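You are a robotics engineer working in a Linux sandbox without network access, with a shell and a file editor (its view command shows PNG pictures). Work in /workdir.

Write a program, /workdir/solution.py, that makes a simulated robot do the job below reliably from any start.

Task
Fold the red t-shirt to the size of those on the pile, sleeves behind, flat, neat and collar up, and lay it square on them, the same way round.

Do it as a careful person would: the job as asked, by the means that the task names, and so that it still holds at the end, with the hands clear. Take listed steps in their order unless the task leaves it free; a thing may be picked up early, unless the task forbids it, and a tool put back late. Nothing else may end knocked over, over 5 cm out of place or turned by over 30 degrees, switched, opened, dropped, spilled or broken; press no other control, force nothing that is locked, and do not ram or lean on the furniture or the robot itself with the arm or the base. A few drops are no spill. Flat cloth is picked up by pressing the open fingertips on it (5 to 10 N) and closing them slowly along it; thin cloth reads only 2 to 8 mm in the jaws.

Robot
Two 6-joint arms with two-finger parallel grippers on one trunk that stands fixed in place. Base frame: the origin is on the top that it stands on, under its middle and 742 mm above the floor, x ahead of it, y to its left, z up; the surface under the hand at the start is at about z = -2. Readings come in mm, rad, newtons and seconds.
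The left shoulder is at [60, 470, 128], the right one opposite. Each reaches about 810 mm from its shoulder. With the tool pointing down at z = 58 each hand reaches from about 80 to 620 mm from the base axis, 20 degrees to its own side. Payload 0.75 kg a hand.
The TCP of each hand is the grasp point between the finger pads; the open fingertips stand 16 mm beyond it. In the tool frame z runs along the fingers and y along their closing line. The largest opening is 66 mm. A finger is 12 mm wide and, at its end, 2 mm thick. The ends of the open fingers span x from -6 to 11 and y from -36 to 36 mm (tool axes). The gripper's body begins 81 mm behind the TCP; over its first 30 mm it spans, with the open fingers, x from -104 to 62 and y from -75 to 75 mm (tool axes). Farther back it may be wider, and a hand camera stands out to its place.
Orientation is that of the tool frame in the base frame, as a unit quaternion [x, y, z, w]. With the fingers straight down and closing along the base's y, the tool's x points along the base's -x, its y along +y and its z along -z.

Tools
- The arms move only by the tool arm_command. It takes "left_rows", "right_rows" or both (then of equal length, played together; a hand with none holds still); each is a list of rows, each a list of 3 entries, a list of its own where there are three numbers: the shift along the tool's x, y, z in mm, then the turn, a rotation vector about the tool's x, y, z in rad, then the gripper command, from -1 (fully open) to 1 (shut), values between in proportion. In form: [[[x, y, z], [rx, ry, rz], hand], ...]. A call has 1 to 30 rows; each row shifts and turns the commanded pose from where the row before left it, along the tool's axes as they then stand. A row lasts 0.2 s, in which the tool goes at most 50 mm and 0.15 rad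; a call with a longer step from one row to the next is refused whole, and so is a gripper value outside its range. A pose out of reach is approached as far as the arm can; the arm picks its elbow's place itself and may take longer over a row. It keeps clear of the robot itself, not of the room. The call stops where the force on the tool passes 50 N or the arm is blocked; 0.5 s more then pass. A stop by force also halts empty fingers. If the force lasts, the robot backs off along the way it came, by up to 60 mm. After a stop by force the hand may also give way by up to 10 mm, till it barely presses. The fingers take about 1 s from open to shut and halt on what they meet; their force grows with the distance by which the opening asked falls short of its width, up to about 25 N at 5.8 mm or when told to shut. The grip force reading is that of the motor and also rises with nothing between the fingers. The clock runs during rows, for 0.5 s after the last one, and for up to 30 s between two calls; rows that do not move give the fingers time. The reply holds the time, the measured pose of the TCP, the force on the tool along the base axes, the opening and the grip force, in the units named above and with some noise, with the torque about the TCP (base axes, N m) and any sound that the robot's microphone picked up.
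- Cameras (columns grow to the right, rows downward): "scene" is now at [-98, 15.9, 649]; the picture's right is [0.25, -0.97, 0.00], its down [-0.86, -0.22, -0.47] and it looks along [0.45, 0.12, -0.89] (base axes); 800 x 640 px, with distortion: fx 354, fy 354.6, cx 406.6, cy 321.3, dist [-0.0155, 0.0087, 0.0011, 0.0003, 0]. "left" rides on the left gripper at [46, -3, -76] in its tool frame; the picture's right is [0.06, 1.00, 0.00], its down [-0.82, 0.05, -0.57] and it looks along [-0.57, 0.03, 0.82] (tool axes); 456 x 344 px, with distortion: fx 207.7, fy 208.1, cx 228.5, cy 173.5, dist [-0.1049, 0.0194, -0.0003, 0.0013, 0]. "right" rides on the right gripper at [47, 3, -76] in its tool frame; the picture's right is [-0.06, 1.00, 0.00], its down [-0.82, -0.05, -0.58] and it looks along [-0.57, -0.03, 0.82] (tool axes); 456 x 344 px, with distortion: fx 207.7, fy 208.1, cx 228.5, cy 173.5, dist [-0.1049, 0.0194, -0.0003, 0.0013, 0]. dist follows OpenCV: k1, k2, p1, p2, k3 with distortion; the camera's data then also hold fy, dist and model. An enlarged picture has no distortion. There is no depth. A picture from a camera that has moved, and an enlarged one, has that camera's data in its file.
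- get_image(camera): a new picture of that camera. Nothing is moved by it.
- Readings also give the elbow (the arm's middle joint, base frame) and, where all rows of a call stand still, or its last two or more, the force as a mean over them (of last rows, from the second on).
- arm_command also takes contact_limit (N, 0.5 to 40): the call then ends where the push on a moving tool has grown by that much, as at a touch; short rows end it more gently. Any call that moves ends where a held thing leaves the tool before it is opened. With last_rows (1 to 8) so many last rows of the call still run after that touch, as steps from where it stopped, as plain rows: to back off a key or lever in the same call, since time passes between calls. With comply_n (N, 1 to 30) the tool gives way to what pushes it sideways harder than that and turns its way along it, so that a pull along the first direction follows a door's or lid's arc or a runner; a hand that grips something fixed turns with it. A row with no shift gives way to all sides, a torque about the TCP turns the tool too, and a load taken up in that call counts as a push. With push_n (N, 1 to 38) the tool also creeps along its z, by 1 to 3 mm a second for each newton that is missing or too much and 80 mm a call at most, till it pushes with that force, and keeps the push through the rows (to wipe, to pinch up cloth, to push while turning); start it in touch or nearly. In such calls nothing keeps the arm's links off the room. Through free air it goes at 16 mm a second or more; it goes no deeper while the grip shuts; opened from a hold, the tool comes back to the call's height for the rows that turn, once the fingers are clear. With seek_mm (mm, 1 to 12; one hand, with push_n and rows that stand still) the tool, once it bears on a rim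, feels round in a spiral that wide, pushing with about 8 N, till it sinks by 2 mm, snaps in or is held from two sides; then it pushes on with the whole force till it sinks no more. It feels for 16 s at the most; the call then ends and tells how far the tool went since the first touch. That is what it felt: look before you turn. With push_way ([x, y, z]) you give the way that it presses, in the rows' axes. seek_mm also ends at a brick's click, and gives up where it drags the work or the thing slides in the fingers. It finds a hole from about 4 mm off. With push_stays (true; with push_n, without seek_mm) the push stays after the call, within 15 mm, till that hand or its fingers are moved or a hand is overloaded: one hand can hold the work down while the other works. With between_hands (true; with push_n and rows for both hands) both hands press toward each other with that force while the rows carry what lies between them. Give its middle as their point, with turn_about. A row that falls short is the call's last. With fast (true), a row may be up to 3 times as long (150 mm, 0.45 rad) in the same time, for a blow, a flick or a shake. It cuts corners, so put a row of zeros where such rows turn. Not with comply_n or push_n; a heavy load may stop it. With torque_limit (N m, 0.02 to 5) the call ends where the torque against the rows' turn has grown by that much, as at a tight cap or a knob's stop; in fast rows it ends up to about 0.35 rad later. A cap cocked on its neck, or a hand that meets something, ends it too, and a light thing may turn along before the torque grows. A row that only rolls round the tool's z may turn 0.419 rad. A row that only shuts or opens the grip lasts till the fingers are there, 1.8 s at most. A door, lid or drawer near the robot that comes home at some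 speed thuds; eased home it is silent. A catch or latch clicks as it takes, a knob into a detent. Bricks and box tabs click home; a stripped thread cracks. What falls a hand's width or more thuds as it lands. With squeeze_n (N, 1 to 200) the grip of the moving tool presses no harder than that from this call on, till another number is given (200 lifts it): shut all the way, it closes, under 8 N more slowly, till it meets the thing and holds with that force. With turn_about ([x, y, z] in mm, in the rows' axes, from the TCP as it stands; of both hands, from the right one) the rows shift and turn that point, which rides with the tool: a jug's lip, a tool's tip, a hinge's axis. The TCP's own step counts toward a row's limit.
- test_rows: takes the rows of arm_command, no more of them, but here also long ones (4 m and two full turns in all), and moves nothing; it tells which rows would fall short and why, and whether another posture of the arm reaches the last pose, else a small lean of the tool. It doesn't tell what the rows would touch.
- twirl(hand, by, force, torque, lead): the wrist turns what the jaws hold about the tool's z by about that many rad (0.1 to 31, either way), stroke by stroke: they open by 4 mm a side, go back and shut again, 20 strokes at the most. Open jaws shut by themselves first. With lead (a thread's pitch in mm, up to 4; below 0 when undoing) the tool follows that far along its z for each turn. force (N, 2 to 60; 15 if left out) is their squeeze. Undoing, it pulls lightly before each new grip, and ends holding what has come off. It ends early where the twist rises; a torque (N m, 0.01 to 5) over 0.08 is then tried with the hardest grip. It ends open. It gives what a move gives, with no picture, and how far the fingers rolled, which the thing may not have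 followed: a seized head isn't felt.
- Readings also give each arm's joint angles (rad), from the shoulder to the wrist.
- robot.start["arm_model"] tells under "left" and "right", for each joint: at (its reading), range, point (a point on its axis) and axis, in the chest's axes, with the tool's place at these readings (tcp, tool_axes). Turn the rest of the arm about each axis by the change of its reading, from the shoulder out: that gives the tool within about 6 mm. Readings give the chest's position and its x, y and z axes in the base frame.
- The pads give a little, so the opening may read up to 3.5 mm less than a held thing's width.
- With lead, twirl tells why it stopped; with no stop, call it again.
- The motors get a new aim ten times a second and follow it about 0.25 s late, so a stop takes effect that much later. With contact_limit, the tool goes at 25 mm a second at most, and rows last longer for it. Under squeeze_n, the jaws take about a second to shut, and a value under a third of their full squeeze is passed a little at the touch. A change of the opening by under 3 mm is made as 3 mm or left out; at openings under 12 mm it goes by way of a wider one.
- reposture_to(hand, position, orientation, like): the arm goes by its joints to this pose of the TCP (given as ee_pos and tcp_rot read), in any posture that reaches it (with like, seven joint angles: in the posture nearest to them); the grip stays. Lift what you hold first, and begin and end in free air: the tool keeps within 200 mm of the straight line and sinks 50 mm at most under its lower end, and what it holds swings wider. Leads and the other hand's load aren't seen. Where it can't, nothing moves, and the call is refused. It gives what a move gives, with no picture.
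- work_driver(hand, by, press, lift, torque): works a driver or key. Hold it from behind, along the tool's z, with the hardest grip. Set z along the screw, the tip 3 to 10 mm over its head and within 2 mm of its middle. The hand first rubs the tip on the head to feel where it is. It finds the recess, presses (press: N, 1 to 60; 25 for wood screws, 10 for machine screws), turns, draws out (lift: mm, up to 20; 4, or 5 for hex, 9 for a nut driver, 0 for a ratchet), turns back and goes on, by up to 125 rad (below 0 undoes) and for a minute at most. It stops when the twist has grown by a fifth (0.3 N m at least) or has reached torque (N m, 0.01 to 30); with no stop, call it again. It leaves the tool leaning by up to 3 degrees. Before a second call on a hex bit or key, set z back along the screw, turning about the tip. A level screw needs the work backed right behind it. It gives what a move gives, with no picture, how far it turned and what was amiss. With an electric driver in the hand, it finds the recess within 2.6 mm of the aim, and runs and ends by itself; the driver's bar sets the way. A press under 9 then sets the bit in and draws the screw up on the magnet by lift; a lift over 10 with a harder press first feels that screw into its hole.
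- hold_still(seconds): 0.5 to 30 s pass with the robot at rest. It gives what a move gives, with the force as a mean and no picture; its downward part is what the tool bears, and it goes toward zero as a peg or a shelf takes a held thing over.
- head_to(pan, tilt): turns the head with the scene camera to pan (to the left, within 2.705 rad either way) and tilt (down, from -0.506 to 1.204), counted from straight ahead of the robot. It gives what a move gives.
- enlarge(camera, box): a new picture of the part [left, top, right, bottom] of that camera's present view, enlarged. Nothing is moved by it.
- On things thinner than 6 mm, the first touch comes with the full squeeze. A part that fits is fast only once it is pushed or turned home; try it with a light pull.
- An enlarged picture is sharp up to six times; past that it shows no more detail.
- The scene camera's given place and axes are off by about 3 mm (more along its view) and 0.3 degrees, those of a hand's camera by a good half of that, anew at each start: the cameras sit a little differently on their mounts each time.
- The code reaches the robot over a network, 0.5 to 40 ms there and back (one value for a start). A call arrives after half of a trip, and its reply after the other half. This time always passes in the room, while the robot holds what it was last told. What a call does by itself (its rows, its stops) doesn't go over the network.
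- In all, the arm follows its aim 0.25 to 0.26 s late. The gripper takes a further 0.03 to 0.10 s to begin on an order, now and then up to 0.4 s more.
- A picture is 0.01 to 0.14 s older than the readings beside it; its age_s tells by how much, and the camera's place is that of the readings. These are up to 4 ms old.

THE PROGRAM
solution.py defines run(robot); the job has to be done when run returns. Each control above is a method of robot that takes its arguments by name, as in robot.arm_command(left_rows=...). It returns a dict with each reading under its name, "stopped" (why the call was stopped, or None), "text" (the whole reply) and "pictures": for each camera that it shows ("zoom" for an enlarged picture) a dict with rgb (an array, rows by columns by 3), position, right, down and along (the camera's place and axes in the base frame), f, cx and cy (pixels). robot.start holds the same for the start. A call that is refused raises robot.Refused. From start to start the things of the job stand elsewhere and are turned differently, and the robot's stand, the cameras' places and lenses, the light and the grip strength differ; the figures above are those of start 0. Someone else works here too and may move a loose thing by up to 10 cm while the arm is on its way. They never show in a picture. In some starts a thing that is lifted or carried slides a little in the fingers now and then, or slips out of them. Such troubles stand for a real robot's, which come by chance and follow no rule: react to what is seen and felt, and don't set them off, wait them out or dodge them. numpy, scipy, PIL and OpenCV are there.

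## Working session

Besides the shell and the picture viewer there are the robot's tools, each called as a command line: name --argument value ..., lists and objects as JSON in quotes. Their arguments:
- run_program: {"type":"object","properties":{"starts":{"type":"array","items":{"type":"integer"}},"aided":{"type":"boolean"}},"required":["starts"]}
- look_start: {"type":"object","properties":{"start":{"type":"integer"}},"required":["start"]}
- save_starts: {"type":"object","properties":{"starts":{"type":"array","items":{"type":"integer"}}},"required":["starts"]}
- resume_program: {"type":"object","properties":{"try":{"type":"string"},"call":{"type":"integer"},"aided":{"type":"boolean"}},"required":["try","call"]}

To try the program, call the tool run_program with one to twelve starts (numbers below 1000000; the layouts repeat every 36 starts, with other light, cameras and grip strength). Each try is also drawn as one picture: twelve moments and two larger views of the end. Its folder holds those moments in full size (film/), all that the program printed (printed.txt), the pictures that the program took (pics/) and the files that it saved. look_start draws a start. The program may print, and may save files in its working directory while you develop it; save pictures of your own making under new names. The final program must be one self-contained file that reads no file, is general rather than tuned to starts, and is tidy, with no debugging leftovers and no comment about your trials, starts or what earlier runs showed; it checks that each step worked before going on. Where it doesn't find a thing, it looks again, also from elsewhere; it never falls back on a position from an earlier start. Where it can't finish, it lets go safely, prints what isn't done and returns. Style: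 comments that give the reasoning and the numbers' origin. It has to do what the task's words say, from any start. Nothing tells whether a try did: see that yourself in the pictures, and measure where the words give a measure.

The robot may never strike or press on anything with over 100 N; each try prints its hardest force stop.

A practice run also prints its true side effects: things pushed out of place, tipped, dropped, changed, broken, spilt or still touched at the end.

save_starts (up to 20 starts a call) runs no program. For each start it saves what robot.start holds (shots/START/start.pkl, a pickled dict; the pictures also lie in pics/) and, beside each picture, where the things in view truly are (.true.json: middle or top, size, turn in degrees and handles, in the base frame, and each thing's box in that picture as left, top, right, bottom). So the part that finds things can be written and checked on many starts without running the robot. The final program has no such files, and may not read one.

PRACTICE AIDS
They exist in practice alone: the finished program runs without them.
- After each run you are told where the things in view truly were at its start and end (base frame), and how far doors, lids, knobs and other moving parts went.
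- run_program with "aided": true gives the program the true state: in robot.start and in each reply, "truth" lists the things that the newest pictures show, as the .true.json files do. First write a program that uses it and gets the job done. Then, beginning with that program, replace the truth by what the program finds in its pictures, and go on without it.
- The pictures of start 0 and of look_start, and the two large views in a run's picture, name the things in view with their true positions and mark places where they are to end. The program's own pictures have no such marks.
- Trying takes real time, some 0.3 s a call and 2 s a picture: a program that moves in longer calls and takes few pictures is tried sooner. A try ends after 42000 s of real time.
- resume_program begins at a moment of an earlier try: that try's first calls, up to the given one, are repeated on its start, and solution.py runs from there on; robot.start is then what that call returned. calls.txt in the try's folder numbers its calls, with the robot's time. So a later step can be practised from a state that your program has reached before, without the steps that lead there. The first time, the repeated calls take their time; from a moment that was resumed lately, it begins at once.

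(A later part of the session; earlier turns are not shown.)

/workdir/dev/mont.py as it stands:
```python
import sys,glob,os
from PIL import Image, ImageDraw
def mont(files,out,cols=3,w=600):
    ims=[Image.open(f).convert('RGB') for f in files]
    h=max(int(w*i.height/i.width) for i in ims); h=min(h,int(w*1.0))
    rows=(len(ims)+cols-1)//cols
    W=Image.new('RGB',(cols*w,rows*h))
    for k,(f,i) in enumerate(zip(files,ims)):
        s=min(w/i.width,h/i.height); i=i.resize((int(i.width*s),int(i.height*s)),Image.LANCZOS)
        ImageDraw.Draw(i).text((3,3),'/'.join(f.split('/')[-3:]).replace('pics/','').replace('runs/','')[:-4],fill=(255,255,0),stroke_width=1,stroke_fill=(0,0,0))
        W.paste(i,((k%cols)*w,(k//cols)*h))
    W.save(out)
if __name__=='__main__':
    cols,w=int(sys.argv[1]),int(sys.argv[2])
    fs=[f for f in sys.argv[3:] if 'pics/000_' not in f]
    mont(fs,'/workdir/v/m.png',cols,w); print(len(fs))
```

```bash
cd /workdir && sed -n 1,300p src/d_job.py
```

```text
# ------------------------------------------------------------------ room on the table

FAR_LIMIT = 615             # the room's wall may stand just beyond this x
ROBOT_FEET = np.concatenate([grid(-50 - 50j, 50 + 50j, 10).ravel(),         # the camera's mast
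                             grid(-100 + 360j, 170 + 600j, 10).ravel(),     # the arms' base plates
                             grid(-100 - 600j, 170 - 360j, 10).ravel()])


# The shirt is laid on the pile by both hands. Here both reach all of the pile, each from a good side.
BERTH = Frame(275 - 240j, turn(-0.5))
WORKPLACE = Frame(225 + 200j, turn(-0.8))
MID_TABLE = 330 + 90j


def crowding(obstacles, places, margin=25):
    """How badly `places` come within `margin` of the obstacles (a cKDTree)."""
    gap = obstacles.query(xy(places), distance_upper_bound=margin)[0]
    return np.sum((1 - np.minimum(gap, margin) / margin) ** 2)


def choose_workplace(obstacles):
    """Where to lay the halved shirt: the frame in the middle of its fold, pointing to its collar.

    It lies aslant, left of the pile's berth, so that the right hand still reaches its left shoulder.
    """
    shape = mirrored(np.array([-30 + 190j, 115 + 230j, 215 + 160j]), 10)

    def cost(frame):
        return (30 * crowding(obstacles, frame.at(shape), 20) + abs(frame.origin - WORKPLACE.origin)
                + 200 * abs(np.angle(frame.axis / WORKPLACE.axis)))

    return min((Frame(WORKPLACE.origin + shift, WORKPLACE.axis * turn(angle))
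                for shift in grid(-30 - 40j, 30 + 0j, 10).ravel() for angle in (-0.1, 0, 0.1)), key=cost)


def choose_bed(obstacles):
    """Where to lay the shirt out flat: the frame in the middle of its hem, pointing to its collar."""
    shape = mirrored(np.array([-20 + 190j, 40 + 190j, 60 + 160j, 250 + 160j, 330 + 215j, 430 + 150j]), 10)

    def cost(frame):
        return (30 * crowding(obstacles, frame.at(shape), 30) + 0.5 * abs(frame.origin - (140 + 120j))
                + 100 * abs(np.angle(frame.axis) + 0.1))

    beds = [Frame(origin, turn(angle)) for origin in grid(140 + 60j, 160 + 180j, 10).ravel()
            for angle in np.arange(-0.3, 0.11, 0.1)]
    return min((bed for bed in beds if abs(bed.at(-155j) - MAST) > 135), key=cost)


def choose_landing(obstacles, span):
    """Where to end a lay of the half-open shirt: the frame between two hands `span` apart."""
    shape = mirrored(np.array([35 + 1j * (span / 2 + 45), -50 + 1j * (span / 2 + 45), -130 + 180j, -320 + 165j]), 10)

    def cost(frame):
        return (30 * crowding(obstacles, frame.at(shape), 30) + abs(frame.origin.real - 520)
                + 0.3 * abs(frame.origin.imag - 60) + 150 * abs(np.angle(frame.axis)))

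    return min((Frame(origin, turn(angle)) for origin in grid(440 - 40j, 530 + 200j, 10).ravel()
                for angle in np.arange(-0.3, 0.31, 0.1)), key=cost)


# ------------------------------------------------------------------ sliding the pile

FRICTION_RADIUS = 76        # the mean distance of the pile's underside from its middle


def near(frame, goal, distance, angle):
    return abs(frame.origin - goal.origin) < distance and abs(np.angle(frame.axis / goal.axis)) < angle


class Push:
    """Pushes that take a box from one frame to another along an arc. The frames may hold arrays.

    The box stays against both fingertips if the line of its friction on the table passes between them.
    """

    def __init__(self, box, start, goal):
        self.box, self.start = box, start
        self.angle = np.angle(goal.axis / start.axis)
        self.way = start.own(goal.origin) * turn(-self.angle / 2) / np.sinc(self.angle / 2 / np.pi) + 1e-6
        self.inward = turn(np.round(np.angle(self.way) * 2 / np.pi) * np.pi / 2)
        corner = complex(box.length, box.width) / 2 / self.inward
        self.depth, breadth = np.abs(corner.real), np.abs(corner.imag)
        slant = np.angle(self.way / self.inward)
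        line = -FRICTION_RADIUS ** 2 * self.angle / dot(self.way, self.inward) - self.depth * np.tan(slant)
        self.offset = np.clip(line, 52 - breadth, breadth - 52)        # both fingers well within the side
        travel = np.abs(self.way + 1j * self.angle * self.inward * (1j * self.offset - self.depth))
        self.cost = np.where((np.abs(slant) < 0.6) & (np.abs(line) < breadth - 35),
                             150 + travel + 400 * slant ** 2 + 0.02 * line ** 2, np.inf)

    def poses(self, obstacles, leans):
        """The right hand's way, or None if something is in it. The hand leans, so that only its tips touch."""
        parts = np.linspace(0, 1, 7)
        frames = [Frame(self.start.at(part * self.way * np.sinc(angle / 2 / np.pi) * turn(angle / 2)),
                        self.start.axis * turn(angle)) for part, angle in zip(parts, parts * self.angle)]
        # The tips come down 30 mm from the pile, which gives by about 12 mm before it slides.
        stations = [(frames[0], 30)] + [(frame, -12) for frame in frames] + [(frames[-1], 20)]
        tips = np.array([frame.at(self.inward * complex(-self.depth - gap, self.offset)) for frame, gap in stations])
        ways = np.array([frame.axis * self.inward for frame, _ in stations])
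        met = [crowding(obstacles, self.box._replace(frame=frame).filled(), 10) for frame in frames[::2]]
        if max(met) > met[0] or crowding(obstacles, np.r_[tips + 36j * ways, tips - 36j * ways], 15):
            return None
        for lean, facing in product(leans, (1, -1)):
            poses = [Pose(tip, TABLE_Z, orientation(facing * way, lean * way), FULL_OPENING)
                     for tip, way in zip(tips, ways)]
            if all(reachable("right", pose) and has_room("right", pose) for pose in poses):
                wrist_flips = np.abs(np.diff([joints("right", pose) for pose in poses], axis=0)).max() > 1
                if not wrist_flips:
                    return poses
        return None


def plan_slide(box, goal, leeway, obstacles):
    """The hand's way for the first of the one or two pushes that take a box to `goal`, or None."""
    shifts, angles = np.array(list(product(np.r_[0, leeway * turn(np.arange(6) * np.pi / 3)], (-0.1, 0, 0.1)))).T
    ends = Frame(goal.origin + shifts, goal.axis * turn(angles.real))
    amiss = 2 * np.abs(shifts) + 200 * np.abs(angles)
    places = (box.frame.origin + goal.origin) / 2 + grid(-160 - 160j, 160 + 160j, 20).ravel()
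    axes = box.frame.axis * (goal.axis / box.frame.axis) ** np.linspace(0, 1, 5)
    stops = Frame(*np.array([*zip(*ends), *product(places, axes)]).T)
    onward = Push(box, Frame(stops.origin[:, None], stops.axis[:, None]), ends).cost
    np.fill_diagonal(onward, 0)     # the first stops are the ends themselves
    onward += amiss
    costs = Push(box, box.frame, stops).cost + onward.min(axis=1)
    for leans, i in product([(0.55, 0.45, 0.35), (0.2, 0.1)], np.argsort(costs)[:np.isfinite(costs).sum()]):
        k = onward[i].argmin()
        stop, end = Frame(stops.origin[i], stops.axis[i]), Frame(ends.origin[k], ends.axis[k])
        poses = Push(box, box.frame, stop).poses(obstacles, leans)
        if poses and (i == k or Push(box, stop, end).poses(obstacles, leans)):
            return poses
    return None


# ------------------------------------------------------------------ the job

GAZES = [(0.15, 0.95), (-0.35, 0.95), (0.6, 0.95), (0.0, 1.2)]      # the first takes in the whole top
HANG_Z = 470                # the shirt, 430 long, hangs free from here
MOST_LAYS = 10
CREASE = 88
ZIGZAG = [(112, 365, 0), (-98, 140, 0.7), (-33, 55, 0.7), (45, 36, 0.7), (80, 24, 0.7)]


class Job:
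    def __init__(self, robot):
        self.robot = robot
        self.arms = Arms(robot)
        self.gaze = None
        self.home = None        # where the pile stood before it was slid
        self.laid_at = []       # where the hands last let go of the hanging shirt

    # ---- looking

    def picture(self, camera):
        return Picture(self.robot.get_image(camera=camera)["pictures"][camera])

    def close_up(self, overview, places, height):
        pixels = overview.pixels(xyz(places, TABLE_Z + height))
        size = overview.red.shape[::-1]
        box = np.r_[np.maximum(pixels.min(axis=0) - 20, 0), np.minimum(pixels.max(axis=0) + 20, size)]
        return Picture(self.robot.enlarge(camera="scene", box=box.astype(int).tolist())["pictures"]["zoom"])

    def search(self, name, find):
        """Look round till `find` finds its thing in a picture. Returns both."""
        for gaze in GAZES:
            if gaze != self.gaze:
                self.robot.head_to(pan=gaze[0], tilt=gaze[1])
                self.gaze = gaze
            picture = self.picture("scene")
            found = find(picture)
            if found is not None:
                return picture, found
        raise Failed(f"{name} is nowhere to be seen")

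    def see_shirt(self, height=3):
        """The shirt's outline, taking its edge to lie `height` above the table, and the picture it is from."""
        overview, rough = self.search("the red t-shirt", lambda picture: picture.shirt(height))
        picture = self.close_up(overview, rough.points, height)
        return picture.shirt(height) or rough, picture

    def see_pile(self):
        overview, rough = self.search("the pile", find_pile)
        return find_pile(self.close_up(overview, rough.filled(30), PILE_HEIGHT)) or rough

    def survey(self):
        """Note what stands on the table, or is to stand there."""
        picture, pile = self.search("the pile", find_pile)
        self.obstacles = cKDTree(xy(np.r_[pile.filled(12), find_tub(picture), ROBOT_FEET]))
        self.taken = cKDTree(np.r_[self.obstacles.data, xy(pile._replace(frame=BERTH).filled(12))])

    def park(self, hands=HANDS, aside=470):
        """Take the hands out of the camera's view of the table."""
        ways = {}
        for hand in hands:
            now, place = self.arms.aim[hand], complex(250, SIDE[hand] * aside)
            facing = turn(-np.clip(joints(hand, now)[5], -EASY_ROLL, EASY_ROLL))
            ways[hand] = self.arms.swing(hand, carrying(hand, place, 230, facing, now.opening))
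        self.arms.move(ways)
        for hand in hands:
            self.arms.settle(hand)

    # ---- pinching

    def sight(self, hand, grip, outline, floor):
        """How far the grip's place lies, for this hand, from where the scene camera saw it; None if unseen.

        The hand's readings and the scene camera are each up to 1 cm off, but the hand's own camera
        is true to its fingers. So the edge that it sees is matched to the outline.
        """
        edge = self.picture(hand).shirt_edge(floor - TABLE_Z + outline.height) - grip.place
        edge = np.unique(np.round(edge[np.abs(edge) < 100] / 2) * 2)
        weights = np.exp(-(np.abs(edge) / 55) ** 2)
        if weights.sum() < 8:
            return None
        match = outline.fit(edge, Frame(grip.place, 1), weights, spread=(12, 0.05, 0.04))
        agreeing = np.average(outline.distance(match.at(edge)) < 6 + outline.height / 3, weights=weights)
        return match.own(grip.place) if agreeing > 0.5 and abs(match.own(grip.place)) < 35 else None

    def pinch(self, grips, outline):
        """Pinch the shirt's edge with one hand or both. Returns where the fingers have closed, as the scene camera sees it."""
        arms, poses = self.arms, plan_pinch(grips)
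        if poses is None:
            raise Failed("the shirt's edge is out of reach")
        hover = 27 + outline.height
        arms.approach({hand: pose.moved(up=hover) for hand, pose in poses.items()})
        shifts = {hand: self.sight(hand, grip, outline, TABLE_Z) for hand, grip in grips.items()}
        if None in shifts.values():
            raise Failed("the shirt no longer lies as it was seen")
        empty = list(grips)
        for deeper in (0, 4, 8):
            goals = {hand: poses[hand].moved(shifts[hand] - deeper * grips[hand].outward, hover - 10,
                                             opening=grips[hand].opening + 2 * deeper) for hand in empty}
            arms.move({hand: [goal] for hand, goal in goals.items()})
            arms.touch_down(empty)
            arms.move({hand: [arms.pressed(hand).moved(up=-deeper / 3)] for hand in empty})
            self.correct({hand: goal.place - shifts[hand] for hand, goal in goals.items()}, grips, outline, shifts)
            # A scooping finger would stick on the table and draw the soft arm after it, so the hand goes inward.
            sweeps = {hand: -60 * grips[hand].dip * grips[hand].outward for hand in empty}
            arms.move({hand: [arms.aim[hand].moved(sweeps[hand], opening=0)] * 2 for hand in empty}, step=4, squeeze_n=24)
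            empty = [hand for hand in empty if not arms.holds(hand)]
            if not empty:
                return {hand: arms.read(hand).place - shifts[hand] for hand in grips}
            arms.move({hand: [goals[hand].moved(opening=0), goals[hand]] for hand in empty})
        raise Failed("the fingers did not get hold of the cloth")

    def correct(self, wanted, grips, outline, shifts):
        """With the fingertips down their height is certain: look again, and set them down anew if they are off."""
        arms = self.arms
        for _ in range(2):
            ways = {}
            for hand, place in wanted.items():
                now, aim = arms.read(hand), arms.aim[hand]
                shift = self.sight(hand, grips[hand], outline, now.lowest - (not grips[hand].dip) * outline.height / 3)
                shifts[hand] = shifts[hand] if shift is None else shift
                error = place + shifts[hand] - now.place
                own = error / grips[hand].outward
                if abs(own.real) > 4 or abs(own.imag) > 6:
                    lifted = aim._replace(z=now.z + 20 + outline.height)
                    ways[hand] = [lifted, lifted.moved(error), aim.moved(error)]
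            if not ways:
                return
            arms.move(ways, step=[46, 10, 14])
            wanted = {hand: wanted[hand] for hand in ways}

    def release(self, hands, wipe=None, opening=26):
        """Open, stroke the pinched edge flat in the direction `wipe`, and draw back."""
        ways = {}
        for hand in hands:
            opened = self.arms.aim[hand].moved(opening=opening)
            wiped = opened.moved(wipe[hand] if wipe else 0)
            ways[hand] = [opened, wiped, withdrawn(hand, wiped, 80)]
        self.arms.move(ways, step=[20, 14, 40])

    def let_go(self):
        """After a mishap: lower what is still held, trailing it so that it stays spread, and clear the hands."""
        arms = self.arms
        holding = [hand for hand in HANDS if arms.holds(hand)]
        empty = [hand for hand in HANDS if hand not in holding]
        if empty:
            self.release(empty)
            self.park(empty)
        if holding:
            middle = np.mean([arms.aim[hand].place for hand in holding])
            high = min(arms.aim[hand].z for hand in holding) > 150
            shift = choose_landing(self.obstacles, 300).origin - 30 - middle if high else 0
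            arms.move({hand: [carrying(hand, arms.aim[hand].place + part * shift, z,
                                       easy_facing(hand, arms.aim[hand].place + shift, arms.aim[hand].facing))
                              for part, z in ((0.4, arms.aim[hand].z), (1, TABLE_Z + 35))] for hand in holding})
            self.release(holding)
            self.park(holding)

    # ---- spreading the shirt out

    def spread(self):
        """Lift the shirt and lay it down till it lies flat and face up, hem toward the robot."""
        for _ in range(MOST_LAYS):
            outline, picture = self.see_shirt()
            chest = find_chest(picture)
            if find_flat(outline, chest):
                return
```

```bash
cd /workdir && sed -n 300,570p src/d_job.py; cat src/z_dev.py; cat exp/e6.py
```

```text
                return
            self.survey()
            try:
                corners = find_hem_corners(outline, chest)
                grips = corners and share_out([Grip(place - 7 * out, out, 32, 0.7) for place, out, _ in corners])
                if grips and plan_pinch(grips):
                    self.lay_by_hem(grips, outline)
                else:
                    self.lay_by_corners(picture.shirt(7) or outline, chest)
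            except Failed as trouble:
                print("Starting over:", trouble)
                self.let_go()
        raise Failed("the shirt would not lie flat")

    def lay_by_corners(self, outline, chest):
        """Hanging from both cuffs, the shirt falls open. They lie to either side of the chest; where
        that doesn't show, two corners far apart are mostly cuffs or hem corners, and bring out the others."""
        def worth(pair):
            (a, _, bend_a), (b, _, bend_b) = pair
            again = len(self.laid_at) and all(np.abs(self.laid_at - corner).min() < 70 for corner in (a, b))
            if chest:
                return abs(chest.own(a).imag - chest.own(b).imag) + 0.4 * sum(min(chest.own(c).real, 0) for c in (a, b))
            return abs(a - b) + 40 * (min(bend_a, 1.6) + min(bend_b, 1.6)) - 300 * again

        def free(grips):
            outer_fingers = np.array([grip.place + 20 * grip.outward for grip in grips.values()])
            return not crowding(self.obstacles, outer_fingers, 12) and plan_pinch(grips)

        choices = [share_out([corner_grip(corner) for corner in pair])
                   for pair in sorted(combinations(outline.corners(), 2), key=worth, reverse=True)]
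        astray = MID_TABLE - outline.points.mean()
        if not any(map(free, choices[:1])) and abs(astray) > 100:
            leading = sorted(outline.corners(), key=lambda corner: -dot(corner[0], unit(astray)) - 30 * corner[2])
            for corner, hand in product(leading, HANDS):
                if free({hand: corner_grip(corner)}):
                    return self.drag(hand, corner_grip(corner), outline, 110 * unit(astray))
        grips = next(filter(free, choices), None)
        if grips is None:
            raise Failed("no two corners of the shirt are in reach")
        self.pinch(grips, outline)
        hanger = self.hang(choose_landing(self.obstacles, 400), 470)
        hanger.lay(choose_landing(self.obstacles, hanger.span))
        self.laid_at = np.array([self.arms.aim[hand].place for hand in HANDS])
        self.release(HANDS, opening=36)
        self.park()

    def drag(self, hand, grip, outline, by):
        """Draw the shirt over the table by one corner."""
        self.pinch({hand: grip}, outline)
        now = self.arms.aim[hand]
        self.arms.move({hand: [carrying(hand, now.place + shift, TABLE_Z + 30, now.facing) for shift in (0, by)]}, step=30)
        self.release([hand], opening=40)
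        self.park([hand])

    def lay_by_hem(self, grips, outline):
        """Hanging from its hem corners the shirt is a plain sheet, and is laid down as one."""
        self.pinch(grips, outline)
        bed = choose_bed(self.taken)
        hanger = self.hang(bed, 2 * HEM.imag - 10)
        hanger.go([(bed.along(ahead), z) for ahead, z in ((435, HANG_Z), (430, 425), (210, 195), (10, TABLE_Z + 10))])
        self.laid_at = np.array([self.arms.aim[hand].place for hand in HANDS])
        self.release(HANDS, wipe={hand: bed.ahead * (-8 + 8j * SIDE[hand]) for hand in HANDS}, opening=32)
        self.park()

    def hang(self, end, widest):
        """Lift the pinched shirt clear of the table and draw its top edge straight."""
        hanger = Hanger(self.arms, end, EASY_ROLL)
        above = Frame(270 + 1j * end.origin.imag, 1)
        hanger.lift(above)
        for _ in range(5):
            slack = self.slack()
            if slack < 4 or hanger.span >= widest:
                break
            hanger.span = min(hanger.span + min(slack, 110), widest)
            hanger.go([(above, HANG_Z)], step=25)
        return hanger

    def slack(self):
        """How much longer the sagging top edge of the hanging shirt is than the way between the hands."""
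        left, right = (self.arms.read(hand) for hand in HANDS)
        span, parts, drops = abs(right.place - left.place), np.linspace(0.15, 0.85, 15), np.arange(0, 220, 3)
        picture = self.picture("scene")
        places = left.place + parts * (right.place - left.place)
        cloth = picture.sample(picture.red | picture.yellow, places[:, None], (left.z + right.z) / 2 - TABLE_Z - drops)
        sag = drops[cloth.argmax(axis=1)]
        return np.sort(np.hypot(parts * span, sag) + np.hypot((1 - parts) * span, sag))[-2] - span

    # ---- folding

    def halve(self):
        """Lift the shirt at its sides, half way up, and lay it down toward the robot: the hem goes under the collar."""
        outline, picture = self.see_shirt()
        waist = find_flat(outline, find_chest(picture))
        if waist is None:
            raise Failed("the shirt no longer lies flat")
        grips = {}
        for hand in HANDS:
            across = 1j * SIDE[hand] * waist.ahead
            grips[hand] = Grip(outline.edge(waist.origin + HEM.imag * across, across) - 5 * across, across, 30, 0.2,
                               waist.ahead)
        self.pinch(grips, outline)
        goal = choose_workplace(self.taken)
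        hanger = Hanger(self.arms, goal, FULL_ROLL)
        hanger.go([(hanger.start, 150)], step=35)
        hanger.span = max(hanger.span, 2 * HEM.imag - 36)
        hanger.go([(hanger.start, 280), (goal.along(320), 280)], step=35)
        self.lay_halved(hanger, goal)
        self.release(HANDS, wipe={hand: 10j * SIDE[hand] * goal.ahead for hand in HANDS}, opening=30)
        self.park()
        return goal

    def lay_halved(self, hanger, goal):
        # Going more forward than down drags the lower half straight under the upper one.
        hanger.go([(goal.along(ahead), TABLE_Z + z) for ahead, z in ((310, 205), (200, 110), (100, 45), (0, 10))], step=35)

    def stack(self, laid):
        """Lift the halved shirt by the line of its left side fold and lay it on the pile with both sides under it."""
        outline, picture = self.see_shirt(6)
        half = find_halved(outline, picture, laid)
        if half is None or half.hem is None or not -22 < (half.hem - half.shoulder).real < 30:
            raise Failed("the hem did not come to lie at the shoulders")
        ahead = half.frame.ahead
        inner, outer = sorted((half.shoulder, half.hem), key=np.real)
        opening = min(44 + 1.5 * abs(outer - inner), FULL_OPENING)
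        fold = outline.edge(half.frame.at(1j * (CREASE - 4)), -ahead)
        grips = {"left": Grip(fold + 4 * ahead, -ahead, 34, 0.2, -1j * ahead, 0.12),
                 "right": Grip(half.frame.at(outer + 11 - opening / 2), ahead, opening, 0.2, 1j * ahead, 0.17)}
        pile = self.see_pile()
        held = self.pinch(grips, outline)
        middle = half.frame.own((held["left"] + held["right"]) / 2).real - half.collar.real / 2
        level = self.arms.read("left").lowest - 4 + PILE_HEIGHT

        def station(across, z, tilt):
            return Frame(pile.frame.at(middle - 5 + 1j * across), 1j * pile.frame.axis), level + z, -tilt

        hanger = Hanger(self.arms, station(*ZIGZAG[-1])[0], FULL_ROLL)
        hanger.span += 3
        hanger.go([(hanger.start.along(-20), 110), (hanger.start.along(-80), 260), (hanger.start.along(-100), 385)], step=35)
        self.glance(pile)
        hanger.go([station(*ZIGZAG[0])], step=35)
        self.glance(pile)
        for point in ZIGZAG[1:]:
            hanger.make_up_for_sag()
            hanger.go([station(*point)], step=28)
            self.glance(pile)
        self.release(HANDS, wipe={hand: -8 * SIDE[hand] * pile.frame.ahead for hand in HANDS}, opening=30)
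        self.park(aside=560)
        return pile, self.see_top(pile.frame.axis)

    def glance(self, pile):
        pass

    # ---- sliding the pile

    def see_top(self, about):
        return fit_box(self.see_shirt(PILE_HEIGHT + 16)[0], about)

    def fetch_pile(self):
        """Slide the pile to its berth. Tells whether it is there."""
        for _ in range(6):
            pile = self.see_pile()
            if near(pile.frame, BERTH, 22, 0.18):
                return True
            poses = plan_slide(pile, BERTH, 12, cKDTree(xy(np.r_[self.see_shirt()[0].filled(), ROBOT_FEET])))
            if poses is None:
                break
            self.home = self.home or pile.frame
            self.shove(poses)
        return False

    def return_pile(self, pile, top):
        """Slide the pile back to where it stood. The red shirt on `top` hides it, and shows where it has got to."""
        below = Frame(top.frame.own(pile.frame.origin), pile.frame.axis / top.frame.axis)
        for _ in range(6):
            if self.home is None or near(pile.frame, self.home, 25, 0.2):
                return
            plan = plan_slide(pile, self.home, 12, cKDTree(xy(ROBOT_FEET)))
            if plan is None:
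                break
            self.shove(plan)
            top = self.see_top(top.frame.axis * plan[-1].facing / plan[0].facing)
            pile = pile._replace(frame=Frame(top.frame.at(below.origin), top.frame.axis * below.axis))
        raise Failed("the pile is not back in its place")

    def shove(self, poses):
        """Push with the right hand's open fingertips, just clear of the table, along `poses`."""
        arms = self.arms
        arms.approach({"right": poses[0].moved(up=25)}, 130)
        try:
            arms.touch_down(["right"])
        except Failed:
            pass        # over the table's edge; its height is known well enough without
        z = max(arms.read("right").z, TABLE_Z + 2) + 6
        way = [pose._replace(z=z) for pose in poses]
        arms.move({"right": [arms.aim["right"]._replace(z=z)] + way[1:]}, step=20)
        arms.move({"right": [withdrawn("right", way[-1], 150)]})
        self.park(["right"], 600)


def corner_grip(corner):
    place, outward, _ = corner
    return Grip(place - 10 * outward, outward, 38, 0.7)


def share_out(grips):
    """Of two grips, the one farther left goes to the left hand."""
    return dict(zip(HANDS, sorted(grips, key=lambda grip: -grip.place.imag)))


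def easy_facing(hand, place, facing, roll=EASY_ROLL):
    """`facing`, or the nearest to it that keeps the wrist's roll within `roll`."""
    away = unit(place - SHOULDER[hand])
    return away * turn(np.clip(np.angle(facing / away), -roll, roll))


class Hanger:
    """Both hands carrying the cloth by two corners, as one rigid bar. `end` is where they will let go."""

    def __init__(self, arms, end, roll):
        self.arms, self.end = arms, end
        left, right = (arms.read(hand).place for hand in HANDS)
        self.span = abs(left - right)
        self.start = Frame((left + right) / 2, -1j * unit(left - right))
        self.facing = {}
        self.sag = dict.fromkeys(HANDS, 0)
        for hand in HANDS:
            facing = arms.aim[hand].facing / self.start.axis * end.axis
            self.facing[hand] = easy_facing(hand, self.place(hand, end), facing, roll) / end.axis

    def place(self, hand, frame):
        return frame.at(0.5j * SIDE[hand] * self.span)

    def poses(self, frame, z, tilt=0):
        return carrying_both([self.place(hand, frame) for hand in HANDS], [z + self.sag[hand] for hand in HANDS],
                             [self.facing[hand] * frame.axis for hand in HANDS], tilt * frame.axis)

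    def make_up_for_sag(self):
        """Aim as much higher as the soft arms now hang below their aim."""
        self.sag = {hand: self.arms.aim[hand].z - self.arms.read(hand).z for hand in HANDS}

    def go(self, stations, step=46):
        poses = [self.poses(*station) for station in stations]
        self.arms.move(dict(zip(HANDS, zip(*poses))), step=step)
        if not all(self.arms.holds(hand) for hand in HANDS):
            raise Failed("the cloth slipped out of the fingers")

    def lift(self, above):
        """Straight up at first, so that nothing is dragged; then up to the full height."""
        places, facings = zip(*((self.arms.read(hand).place, self.arms.aim[hand].facing) for hand in HANDS))
        places = np.array(places) + 0.05 * (np.mean(places) - places)
        self.arms.move({hand: [pose] for hand, pose in zip(HANDS, carrying_both(places, (130, 130), facings))})
        half_way = Frame((self.start.origin + above.origin) / 2, unit(self.start.axis + above.axis))
        self.go([(half_way, 320), (above, HANG_Z)])

    def lay(self, end):
        """Go forward a little faster than down: the cloth then lays itself out under the hands."""
        run = next(back for back in range(470, -1, -10)
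                   if all(self.place(hand, end.along(-back)).real > 85
                          and abs(self.place(hand, end.along(-back)) - SHOULDER[hand]) > 145 for hand in HANDS))
        self.go([(Frame(end.at(-part * run), end.axis), 10 + part * 385) for part in np.linspace(1, 0, 7)])


def run(robot):
    job = Job(robot)
    job.survey()


# ================= DEV ONLY =================
import os, sys, time, pickle, traceback
from PIL import Image
START = int(os.getcwd().split('start')[-1]) if 'start' in os.getcwd() else -1
T0 = time.time(); D = {'n': 0, 'truth': [], 'raw': None, 'view': None, 'h': 0}
def c2(z): return f"({z.real:.0f},{z.imag:.0f})"
class Spy:
    def __init__(s, rb): s.rb = rb; s.start = rb.start; s.Refused = rb.Refused; s.calls = 0
    def __getattr__(s, name):
        f = getattr(s.rb, name)
        def g(**kw):
            r = f(**kw); s.calls += 1
            if r.get('pictures'):
                D['raw'] = list(r['pictures'].values())[0]
                if kw.get('camera') == 'scene': D['truth'] = r.get('truth') or []
            if name == 'arm_command':
                st = [x.name for x in traceback.extract_stack()[:-1] if x.name not in ('move', 'play', 'g', 'w')][-2:]
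                hs = [h for h in HANDS if h + '_rows' in kw]
                ex = [l.replace('approached as far as the arm can', '')[:170] for l in r['text'].split('\n') if 'reach' in l or 'sound' in l or 'short' in l]
                sp = (r['stopped'] or '').replace('the force on the tool changed by as much as was asked', 'touch').split(';')[0]
                print(f"#{s.calls} [{time.time()-T0:.0f} {r['time']:.1f}] {'/'.join(st)} n{len(kw[hs[0]+'_rows'])}", *[f"| {h[0]} {np.round(np.array(r[h+'_ee_pos'])+16*Rotation.from_quat(r[h+'_tcp_rot']).as_matrix()[:,2]).astype(int)} F{np.round(r[h+'_contact_force']).astype(int)} o{r[h+'_opening']}" for h in hs], sp, ex or '')
            return r
        return g
def topv(raw, x0, x1, y0, y1, z, s=1.):
    p = Picture(raw); X, Y = np.meshgrid(np.arange(x1, x0, -s), np.arange(y1, y0, -s), indexing='ij')
    P = (np.stack([X, Y, np.full(X.shape, z)], -1) - p.position) @ p.axes.T; x, y = P[..., 0] / P[..., 2], P[..., 1] / P[..., 2]
    r2 = x * x + y * y; k = 1 + p.distortion[0] * r2 + p.distortion[1] * r2 * r2
    return cv2.remap(raw['rgb'], (p.lens[0, 0] * x * k + p.lens[0, 2]).astype(np.float32), (p.lens[1, 1] * y * k + p.lens[1, 2]).astype(np.float32), cv2.INTER_LINEAR)
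def wrap(cls, name):
    def deco(fn):
        old = getattr(cls, name)
        def w(*a, **k): return fn(old, *a, **k)
        setattr(cls, name, w); return fn
    return deco
def red_truth(): return next((t for t in D['truth'] if t['name'] == 'red t-shirt'), None)
@wrap(Job, 'see_shirt')
def _(old, s, height=3):
    o, p = old(s, height); D['n'] += 1; t = red_truth(); n = f"t{D['n']:02d}"
    pickle.dump((D['raw'], t, D['truth']), open(n + '.pkl', 'wb'))
    lo = complex(o.points.real.min(), o.points.imag.min()); hi = complex(o.points.real.max(), o.points.imag.max()); m = (lo + hi) / 2
    R = 300 if max((hi - lo).real, (hi - lo).imag) > 310 else 175; sc = R / 250
    x1, y1 = m.real + R, m.imag + R; tv = topv(D['raw'], x1 - 2 * R + .01, x1, y1 - 2 * R + .01, y1, TABLE_Z + height, sc).copy()
    P = lambda z: (int((y1 - z.imag) / sc), int((x1 - z.real) / sc))
    for x in range(0, 700, 100): cv2.putText(tv, f'-{x}', (0, P(x + 0j)[1] + 4), 0, .4, (0, 160, 255))
    for y in range(-700, 700, 100): cv2.putText(tv, f'|{y}', (P(y * 1j)[0] - 2, 495), 0, .4, (0, 160, 255))
    if t and 'own_corners' in t:
        for i, c in enumerate(t['own_corners'] + [t['neck']]): q = P(complex(*c[:2])); cv2.circle(tv, q, 3, (0, 0, 255), -1); cv2.putText(tv, str(i), q, 0, .5, (0, 0, 255))
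    D['view'] = (n, tv, P); Image.fromarray(tv).save(n + '.png')
    print('LOOK', n, f'call {s.robot.calls} area {o.area/1000:.0f}', t and {k: (np.array(v).astype(int).tolist() if k != 'lies_open' else v) for k, v in t.items() if k not in ('name', 'box', 'corners')})
    return o, p
@wrap(Job, 'pinch')
def _(old, s, grips, outline, *a, **k):
    n, tv, P = D['view']; poses = plan_pinch(grips)
    for h, g in grips.items():
        cv2.line(tv, P(g.place - g.outward * g.opening / 2), P(g.place + g.outward * g.opening / 2), (0, 255, 0) if h == 'left' else (0, 255, 255), 2)
        print('PINCH', h, c2(g.place), f'out {np.degrees(np.angle(g.outward)):.0f}', poses and f'facing {np.degrees(np.angle(poses[h].facing)):.0f} lean {poses[h].lean:.2f}')
    Image.fromarray(tv).save(n + '.png')
    return old(s, grips, outline, *a, **k)
@wrap(Job, 'sight')
def _(old, s, hand, grip, outline, floor):
    r = old(s, hand, grip, outline, floor); D['h'] += 1; now = s.arms.read(hand)
    print('  sight', hand, f"h{D['h']:02d}", r is not None and c2(r), f'floor {floor:.0f}')
    x1, y1 = grip.place.real + 75, grip.place.imag + 75; tv = topv(D['raw'], x1 - 149.9, x1, y1 - 149.9, y1, floor + outline.height, .6).copy()
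    P = lambda z: (int((y1 - z.imag) / .6), int((x1 - z.real) / .6))
    for q in outline.points + (r or 0): cv2.circle(tv, P(q), 1, (0, 0, 255) if r is not None else (255, 0, 255), -1)
    cv2.circle(tv, P(grip.place + (r or 0)), 3, (0, 255, 0), -1); cv2.circle(tv, P(now.place), 3, (255, 255, 0), -1)
    Image.fromarray(tv).save(f"h{D['h']:02d}.png"); return r
@wrap(Job, 'slack')
def _(old, s):
    r = old(s); print(f"  slack {r:.0f} span {abs(s.arms.read('left').place-s.arms.read('right').place):.0f}"); return r
def own_truth(f):
    t = red_truth(); return t and [c2(f.own(complex(*q[:2]))) + f'{q[2]:.0f}' for q in t['own_corners'] + [t['neck']]]
@wrap(Job, 'glance')
def _(old, s, pile):
    s.picture('scene'); print('  glance', [c2(pile.frame.own(s.arms.read(h).place)) + f'{s.arms.read(h).z:.0f} o{s.arms.read(h).opening}' for h in HANDS], own_truth(pile.frame))
_ff = find_flat
def find_flat(o, chest):
    r = _ff(o, chest); hem = find_square_end(o, 190)
    if hem: print('FLAT', bool(r), f'{abs(hem.axis):.2f} len {hem.own(o.points).real.max():.0f} free {free_length(o, hem):.0f}', chest and c2(hem.own(chest.origin)), own_truth(r or hem))
    return r
_fh = find_halved
def find_halved(o, p, laid):
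    r = _fh(o, p, laid)
    if r: print('HALF', c2(laid.own(r.frame.origin)), f'{np.degrees(np.angle(r.frame.axis / laid.axis)):.0f}', c2(r.frame.own(find_chest(p).origin)), own_truth(r.frame), 'collar', c2(r.collar), 'hem-sh', r.hem and round((r.hem - r.shoulder).real))
    return r
@wrap(Job, 'see_pile')
def _(old, s):
    b = old(s); print('PILE', c2(b.frame.origin), f'{np.degrees(np.angle(b.frame.axis)):.0f} {b.length:.0f}x{b.width:.0f}', [(t['name'][7:12], t['centre']) for t in D['truth'] if 'folded' in t['name']]); return b
@wrap(Job, 'see_top')
def _(old, s, below):
    b = old(s, below); print('TOP', c2(b.frame.origin), f'{np.degrees(np.angle(b.frame.axis)):.0f} {b.length:.0f}x{b.width:.0f}', [(t['name'][7:12], t['centre']) for t in D['truth'] if 'folded' in t['name']]); return b
_run = run
def run(robot):
    sys.stdout = open('log.txt', 'w', buffering=1)
    try: (globals().get('experiment') or _run)(Spy(robot))
    except Exception: traceback.print_exc(file=sys.stdout)
MOST_LAYS = 6
def side_views(job, top, tag):
    arms = job.arms; f = top.frame
    for hand, d, dist in (('left', 1j * f.ahead, 150), ('right', -1j * f.ahead * turn(.9), 165)):
        try:
            pose = carrying(hand, f.origin + dist * d, 20, -d, 66, -.95 * d)
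            arms.approach({hand: pose}, 100); job.picture(hand); Image.fromarray(D['raw']['rgb'][::-1, ::-1]).save(f's{tag}_{hand}.png')
            arms.move({hand: [withdrawn(hand, pose, 120)]}); job.park([hand], 560)
        except Failed as e: print('side', e)
def experiment(robot):
    job = Job(robot); job.park(aside=600)
    print('FETCH', job.fetch_pile())
    job.spread()
    print('FETCH', job.fetch_pile()); job.survey()
    laid = job.halve()
    pile, top = job.stack(laid)
    print('END', own_truth(BERTH))
    side_views(job, top, 'a')
    job.return_pile(pile, top)
@wrap(Job, 'shove')
def _(old, s, p):
    print(f'PUSH {c2(p[0].place)}->{c2(p[-2].place)} f{np.degrees(np.angle(p[0].facing)):4.0f}>{np.degrees(np.angle(p[-1].facing)):4.0f} l{p[0].lean:.2f}'); return old(s, p)
@wrap(Job, 'lay_halved')
def _(old, s, hanger, goal):
    def go(pts, step=35): hanger.go([(goal.along(a), TABLE_Z + z) for a, z in pts], step=step)
    def tr(tag):
        s.picture('scene'); t = red_truth()
        if not t: return print('LAY', tag, None)
        u = [goal.own(complex(*q[:2])).real for q in t['own_corners'] + [t['neck']]]
        print('LAY', tag, f'hem-neck {u[0]-u[4]:.0f} {u[1]-u[4]:.0f} neck {u[4]:.0f} z', t['own_corners'][0][2], t['own_corners'][1][2], t['neck'][2])
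    def up(): go([(60, 120), (200, 280), (320, 280)], 46)
    A = [(310, 205), (200, 110), (100, 45), (0, 10)]
    tr('hang')
    go(A[:2]); tr('A2'); go(A[2:3]); tr('A3'); go(A[3:]); tr('A4')
    up(); go([(315, 205), (190, 190), (120, 90), (0, 10)]); tr('B')
    up(); go([(315, 205), (220, 70), (130, 20), (0, 10)]); tr('C')
    up(); go([(320, 225), (200, 110), (0, 10)], 49); tr('D')
    hanger.span -= 16
    up(); go(A); tr('E')
    hanger.span += 16
    up(); go(A); tr('A')
```

```bash
cd /workdir && cat dev/last.sh dev/sum.sh; ls runs/035_start0 | head -80; python3 dev/mont.py 4 456 $(for s in 0 6 8 13 20 22; do ls runs/035_start$s/sa_left.png runs/035_start$s/sa_right.png; done)
```

```text
#!/bin/bash
# last.sh RUN N cols width : the last N top views of every start
F=""; for d in $(ls -d /workdir/runs/$1_start* | sort -V); do F="$F $(ls $d/t??.png | tail -$2)"; done; python3 /workdir/dev/mont.py $3 $4 $F
#!/bin/bash
for d in $(ls -d /workdir/runs/$1_start* | sort -V); do echo "=== ${d##*/}"; grep -vE "^(#|LOOK|PINCH|  sight|  slack|  glance|HEM|MID|    |  File|Traceback)" $d/log.txt | sed 's/Frame(origin=.*j)) //; s/approached as far as the arm can//' | cut -c1-${2:-150} | uniq; done
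calls.txt
film
film.png
h01.png
h02.png
h03.png
h04.png
h05.png
h06.png
h07.png
h08.png
h09.png
h10.png
h11.png
h12.png
h13.png
h14.png
h15.png
h16.png
h17.png
h18.png
h19.png
h20.png
h21.png
h22.png
h23.png
h24.png
log.txt
pics
printed.txt
sa_left.png
sa_right.png
solution.py
t01.pkl
t01.png
t02.pkl
t02.png
t03.pkl
t03.png
t04.pkl
t04.png
t05.pkl
t05.png
t06.pkl
t06.png
t07.pkl
t07.png
t08.pkl
t08.png
t09.pkl
t09.png
12
```

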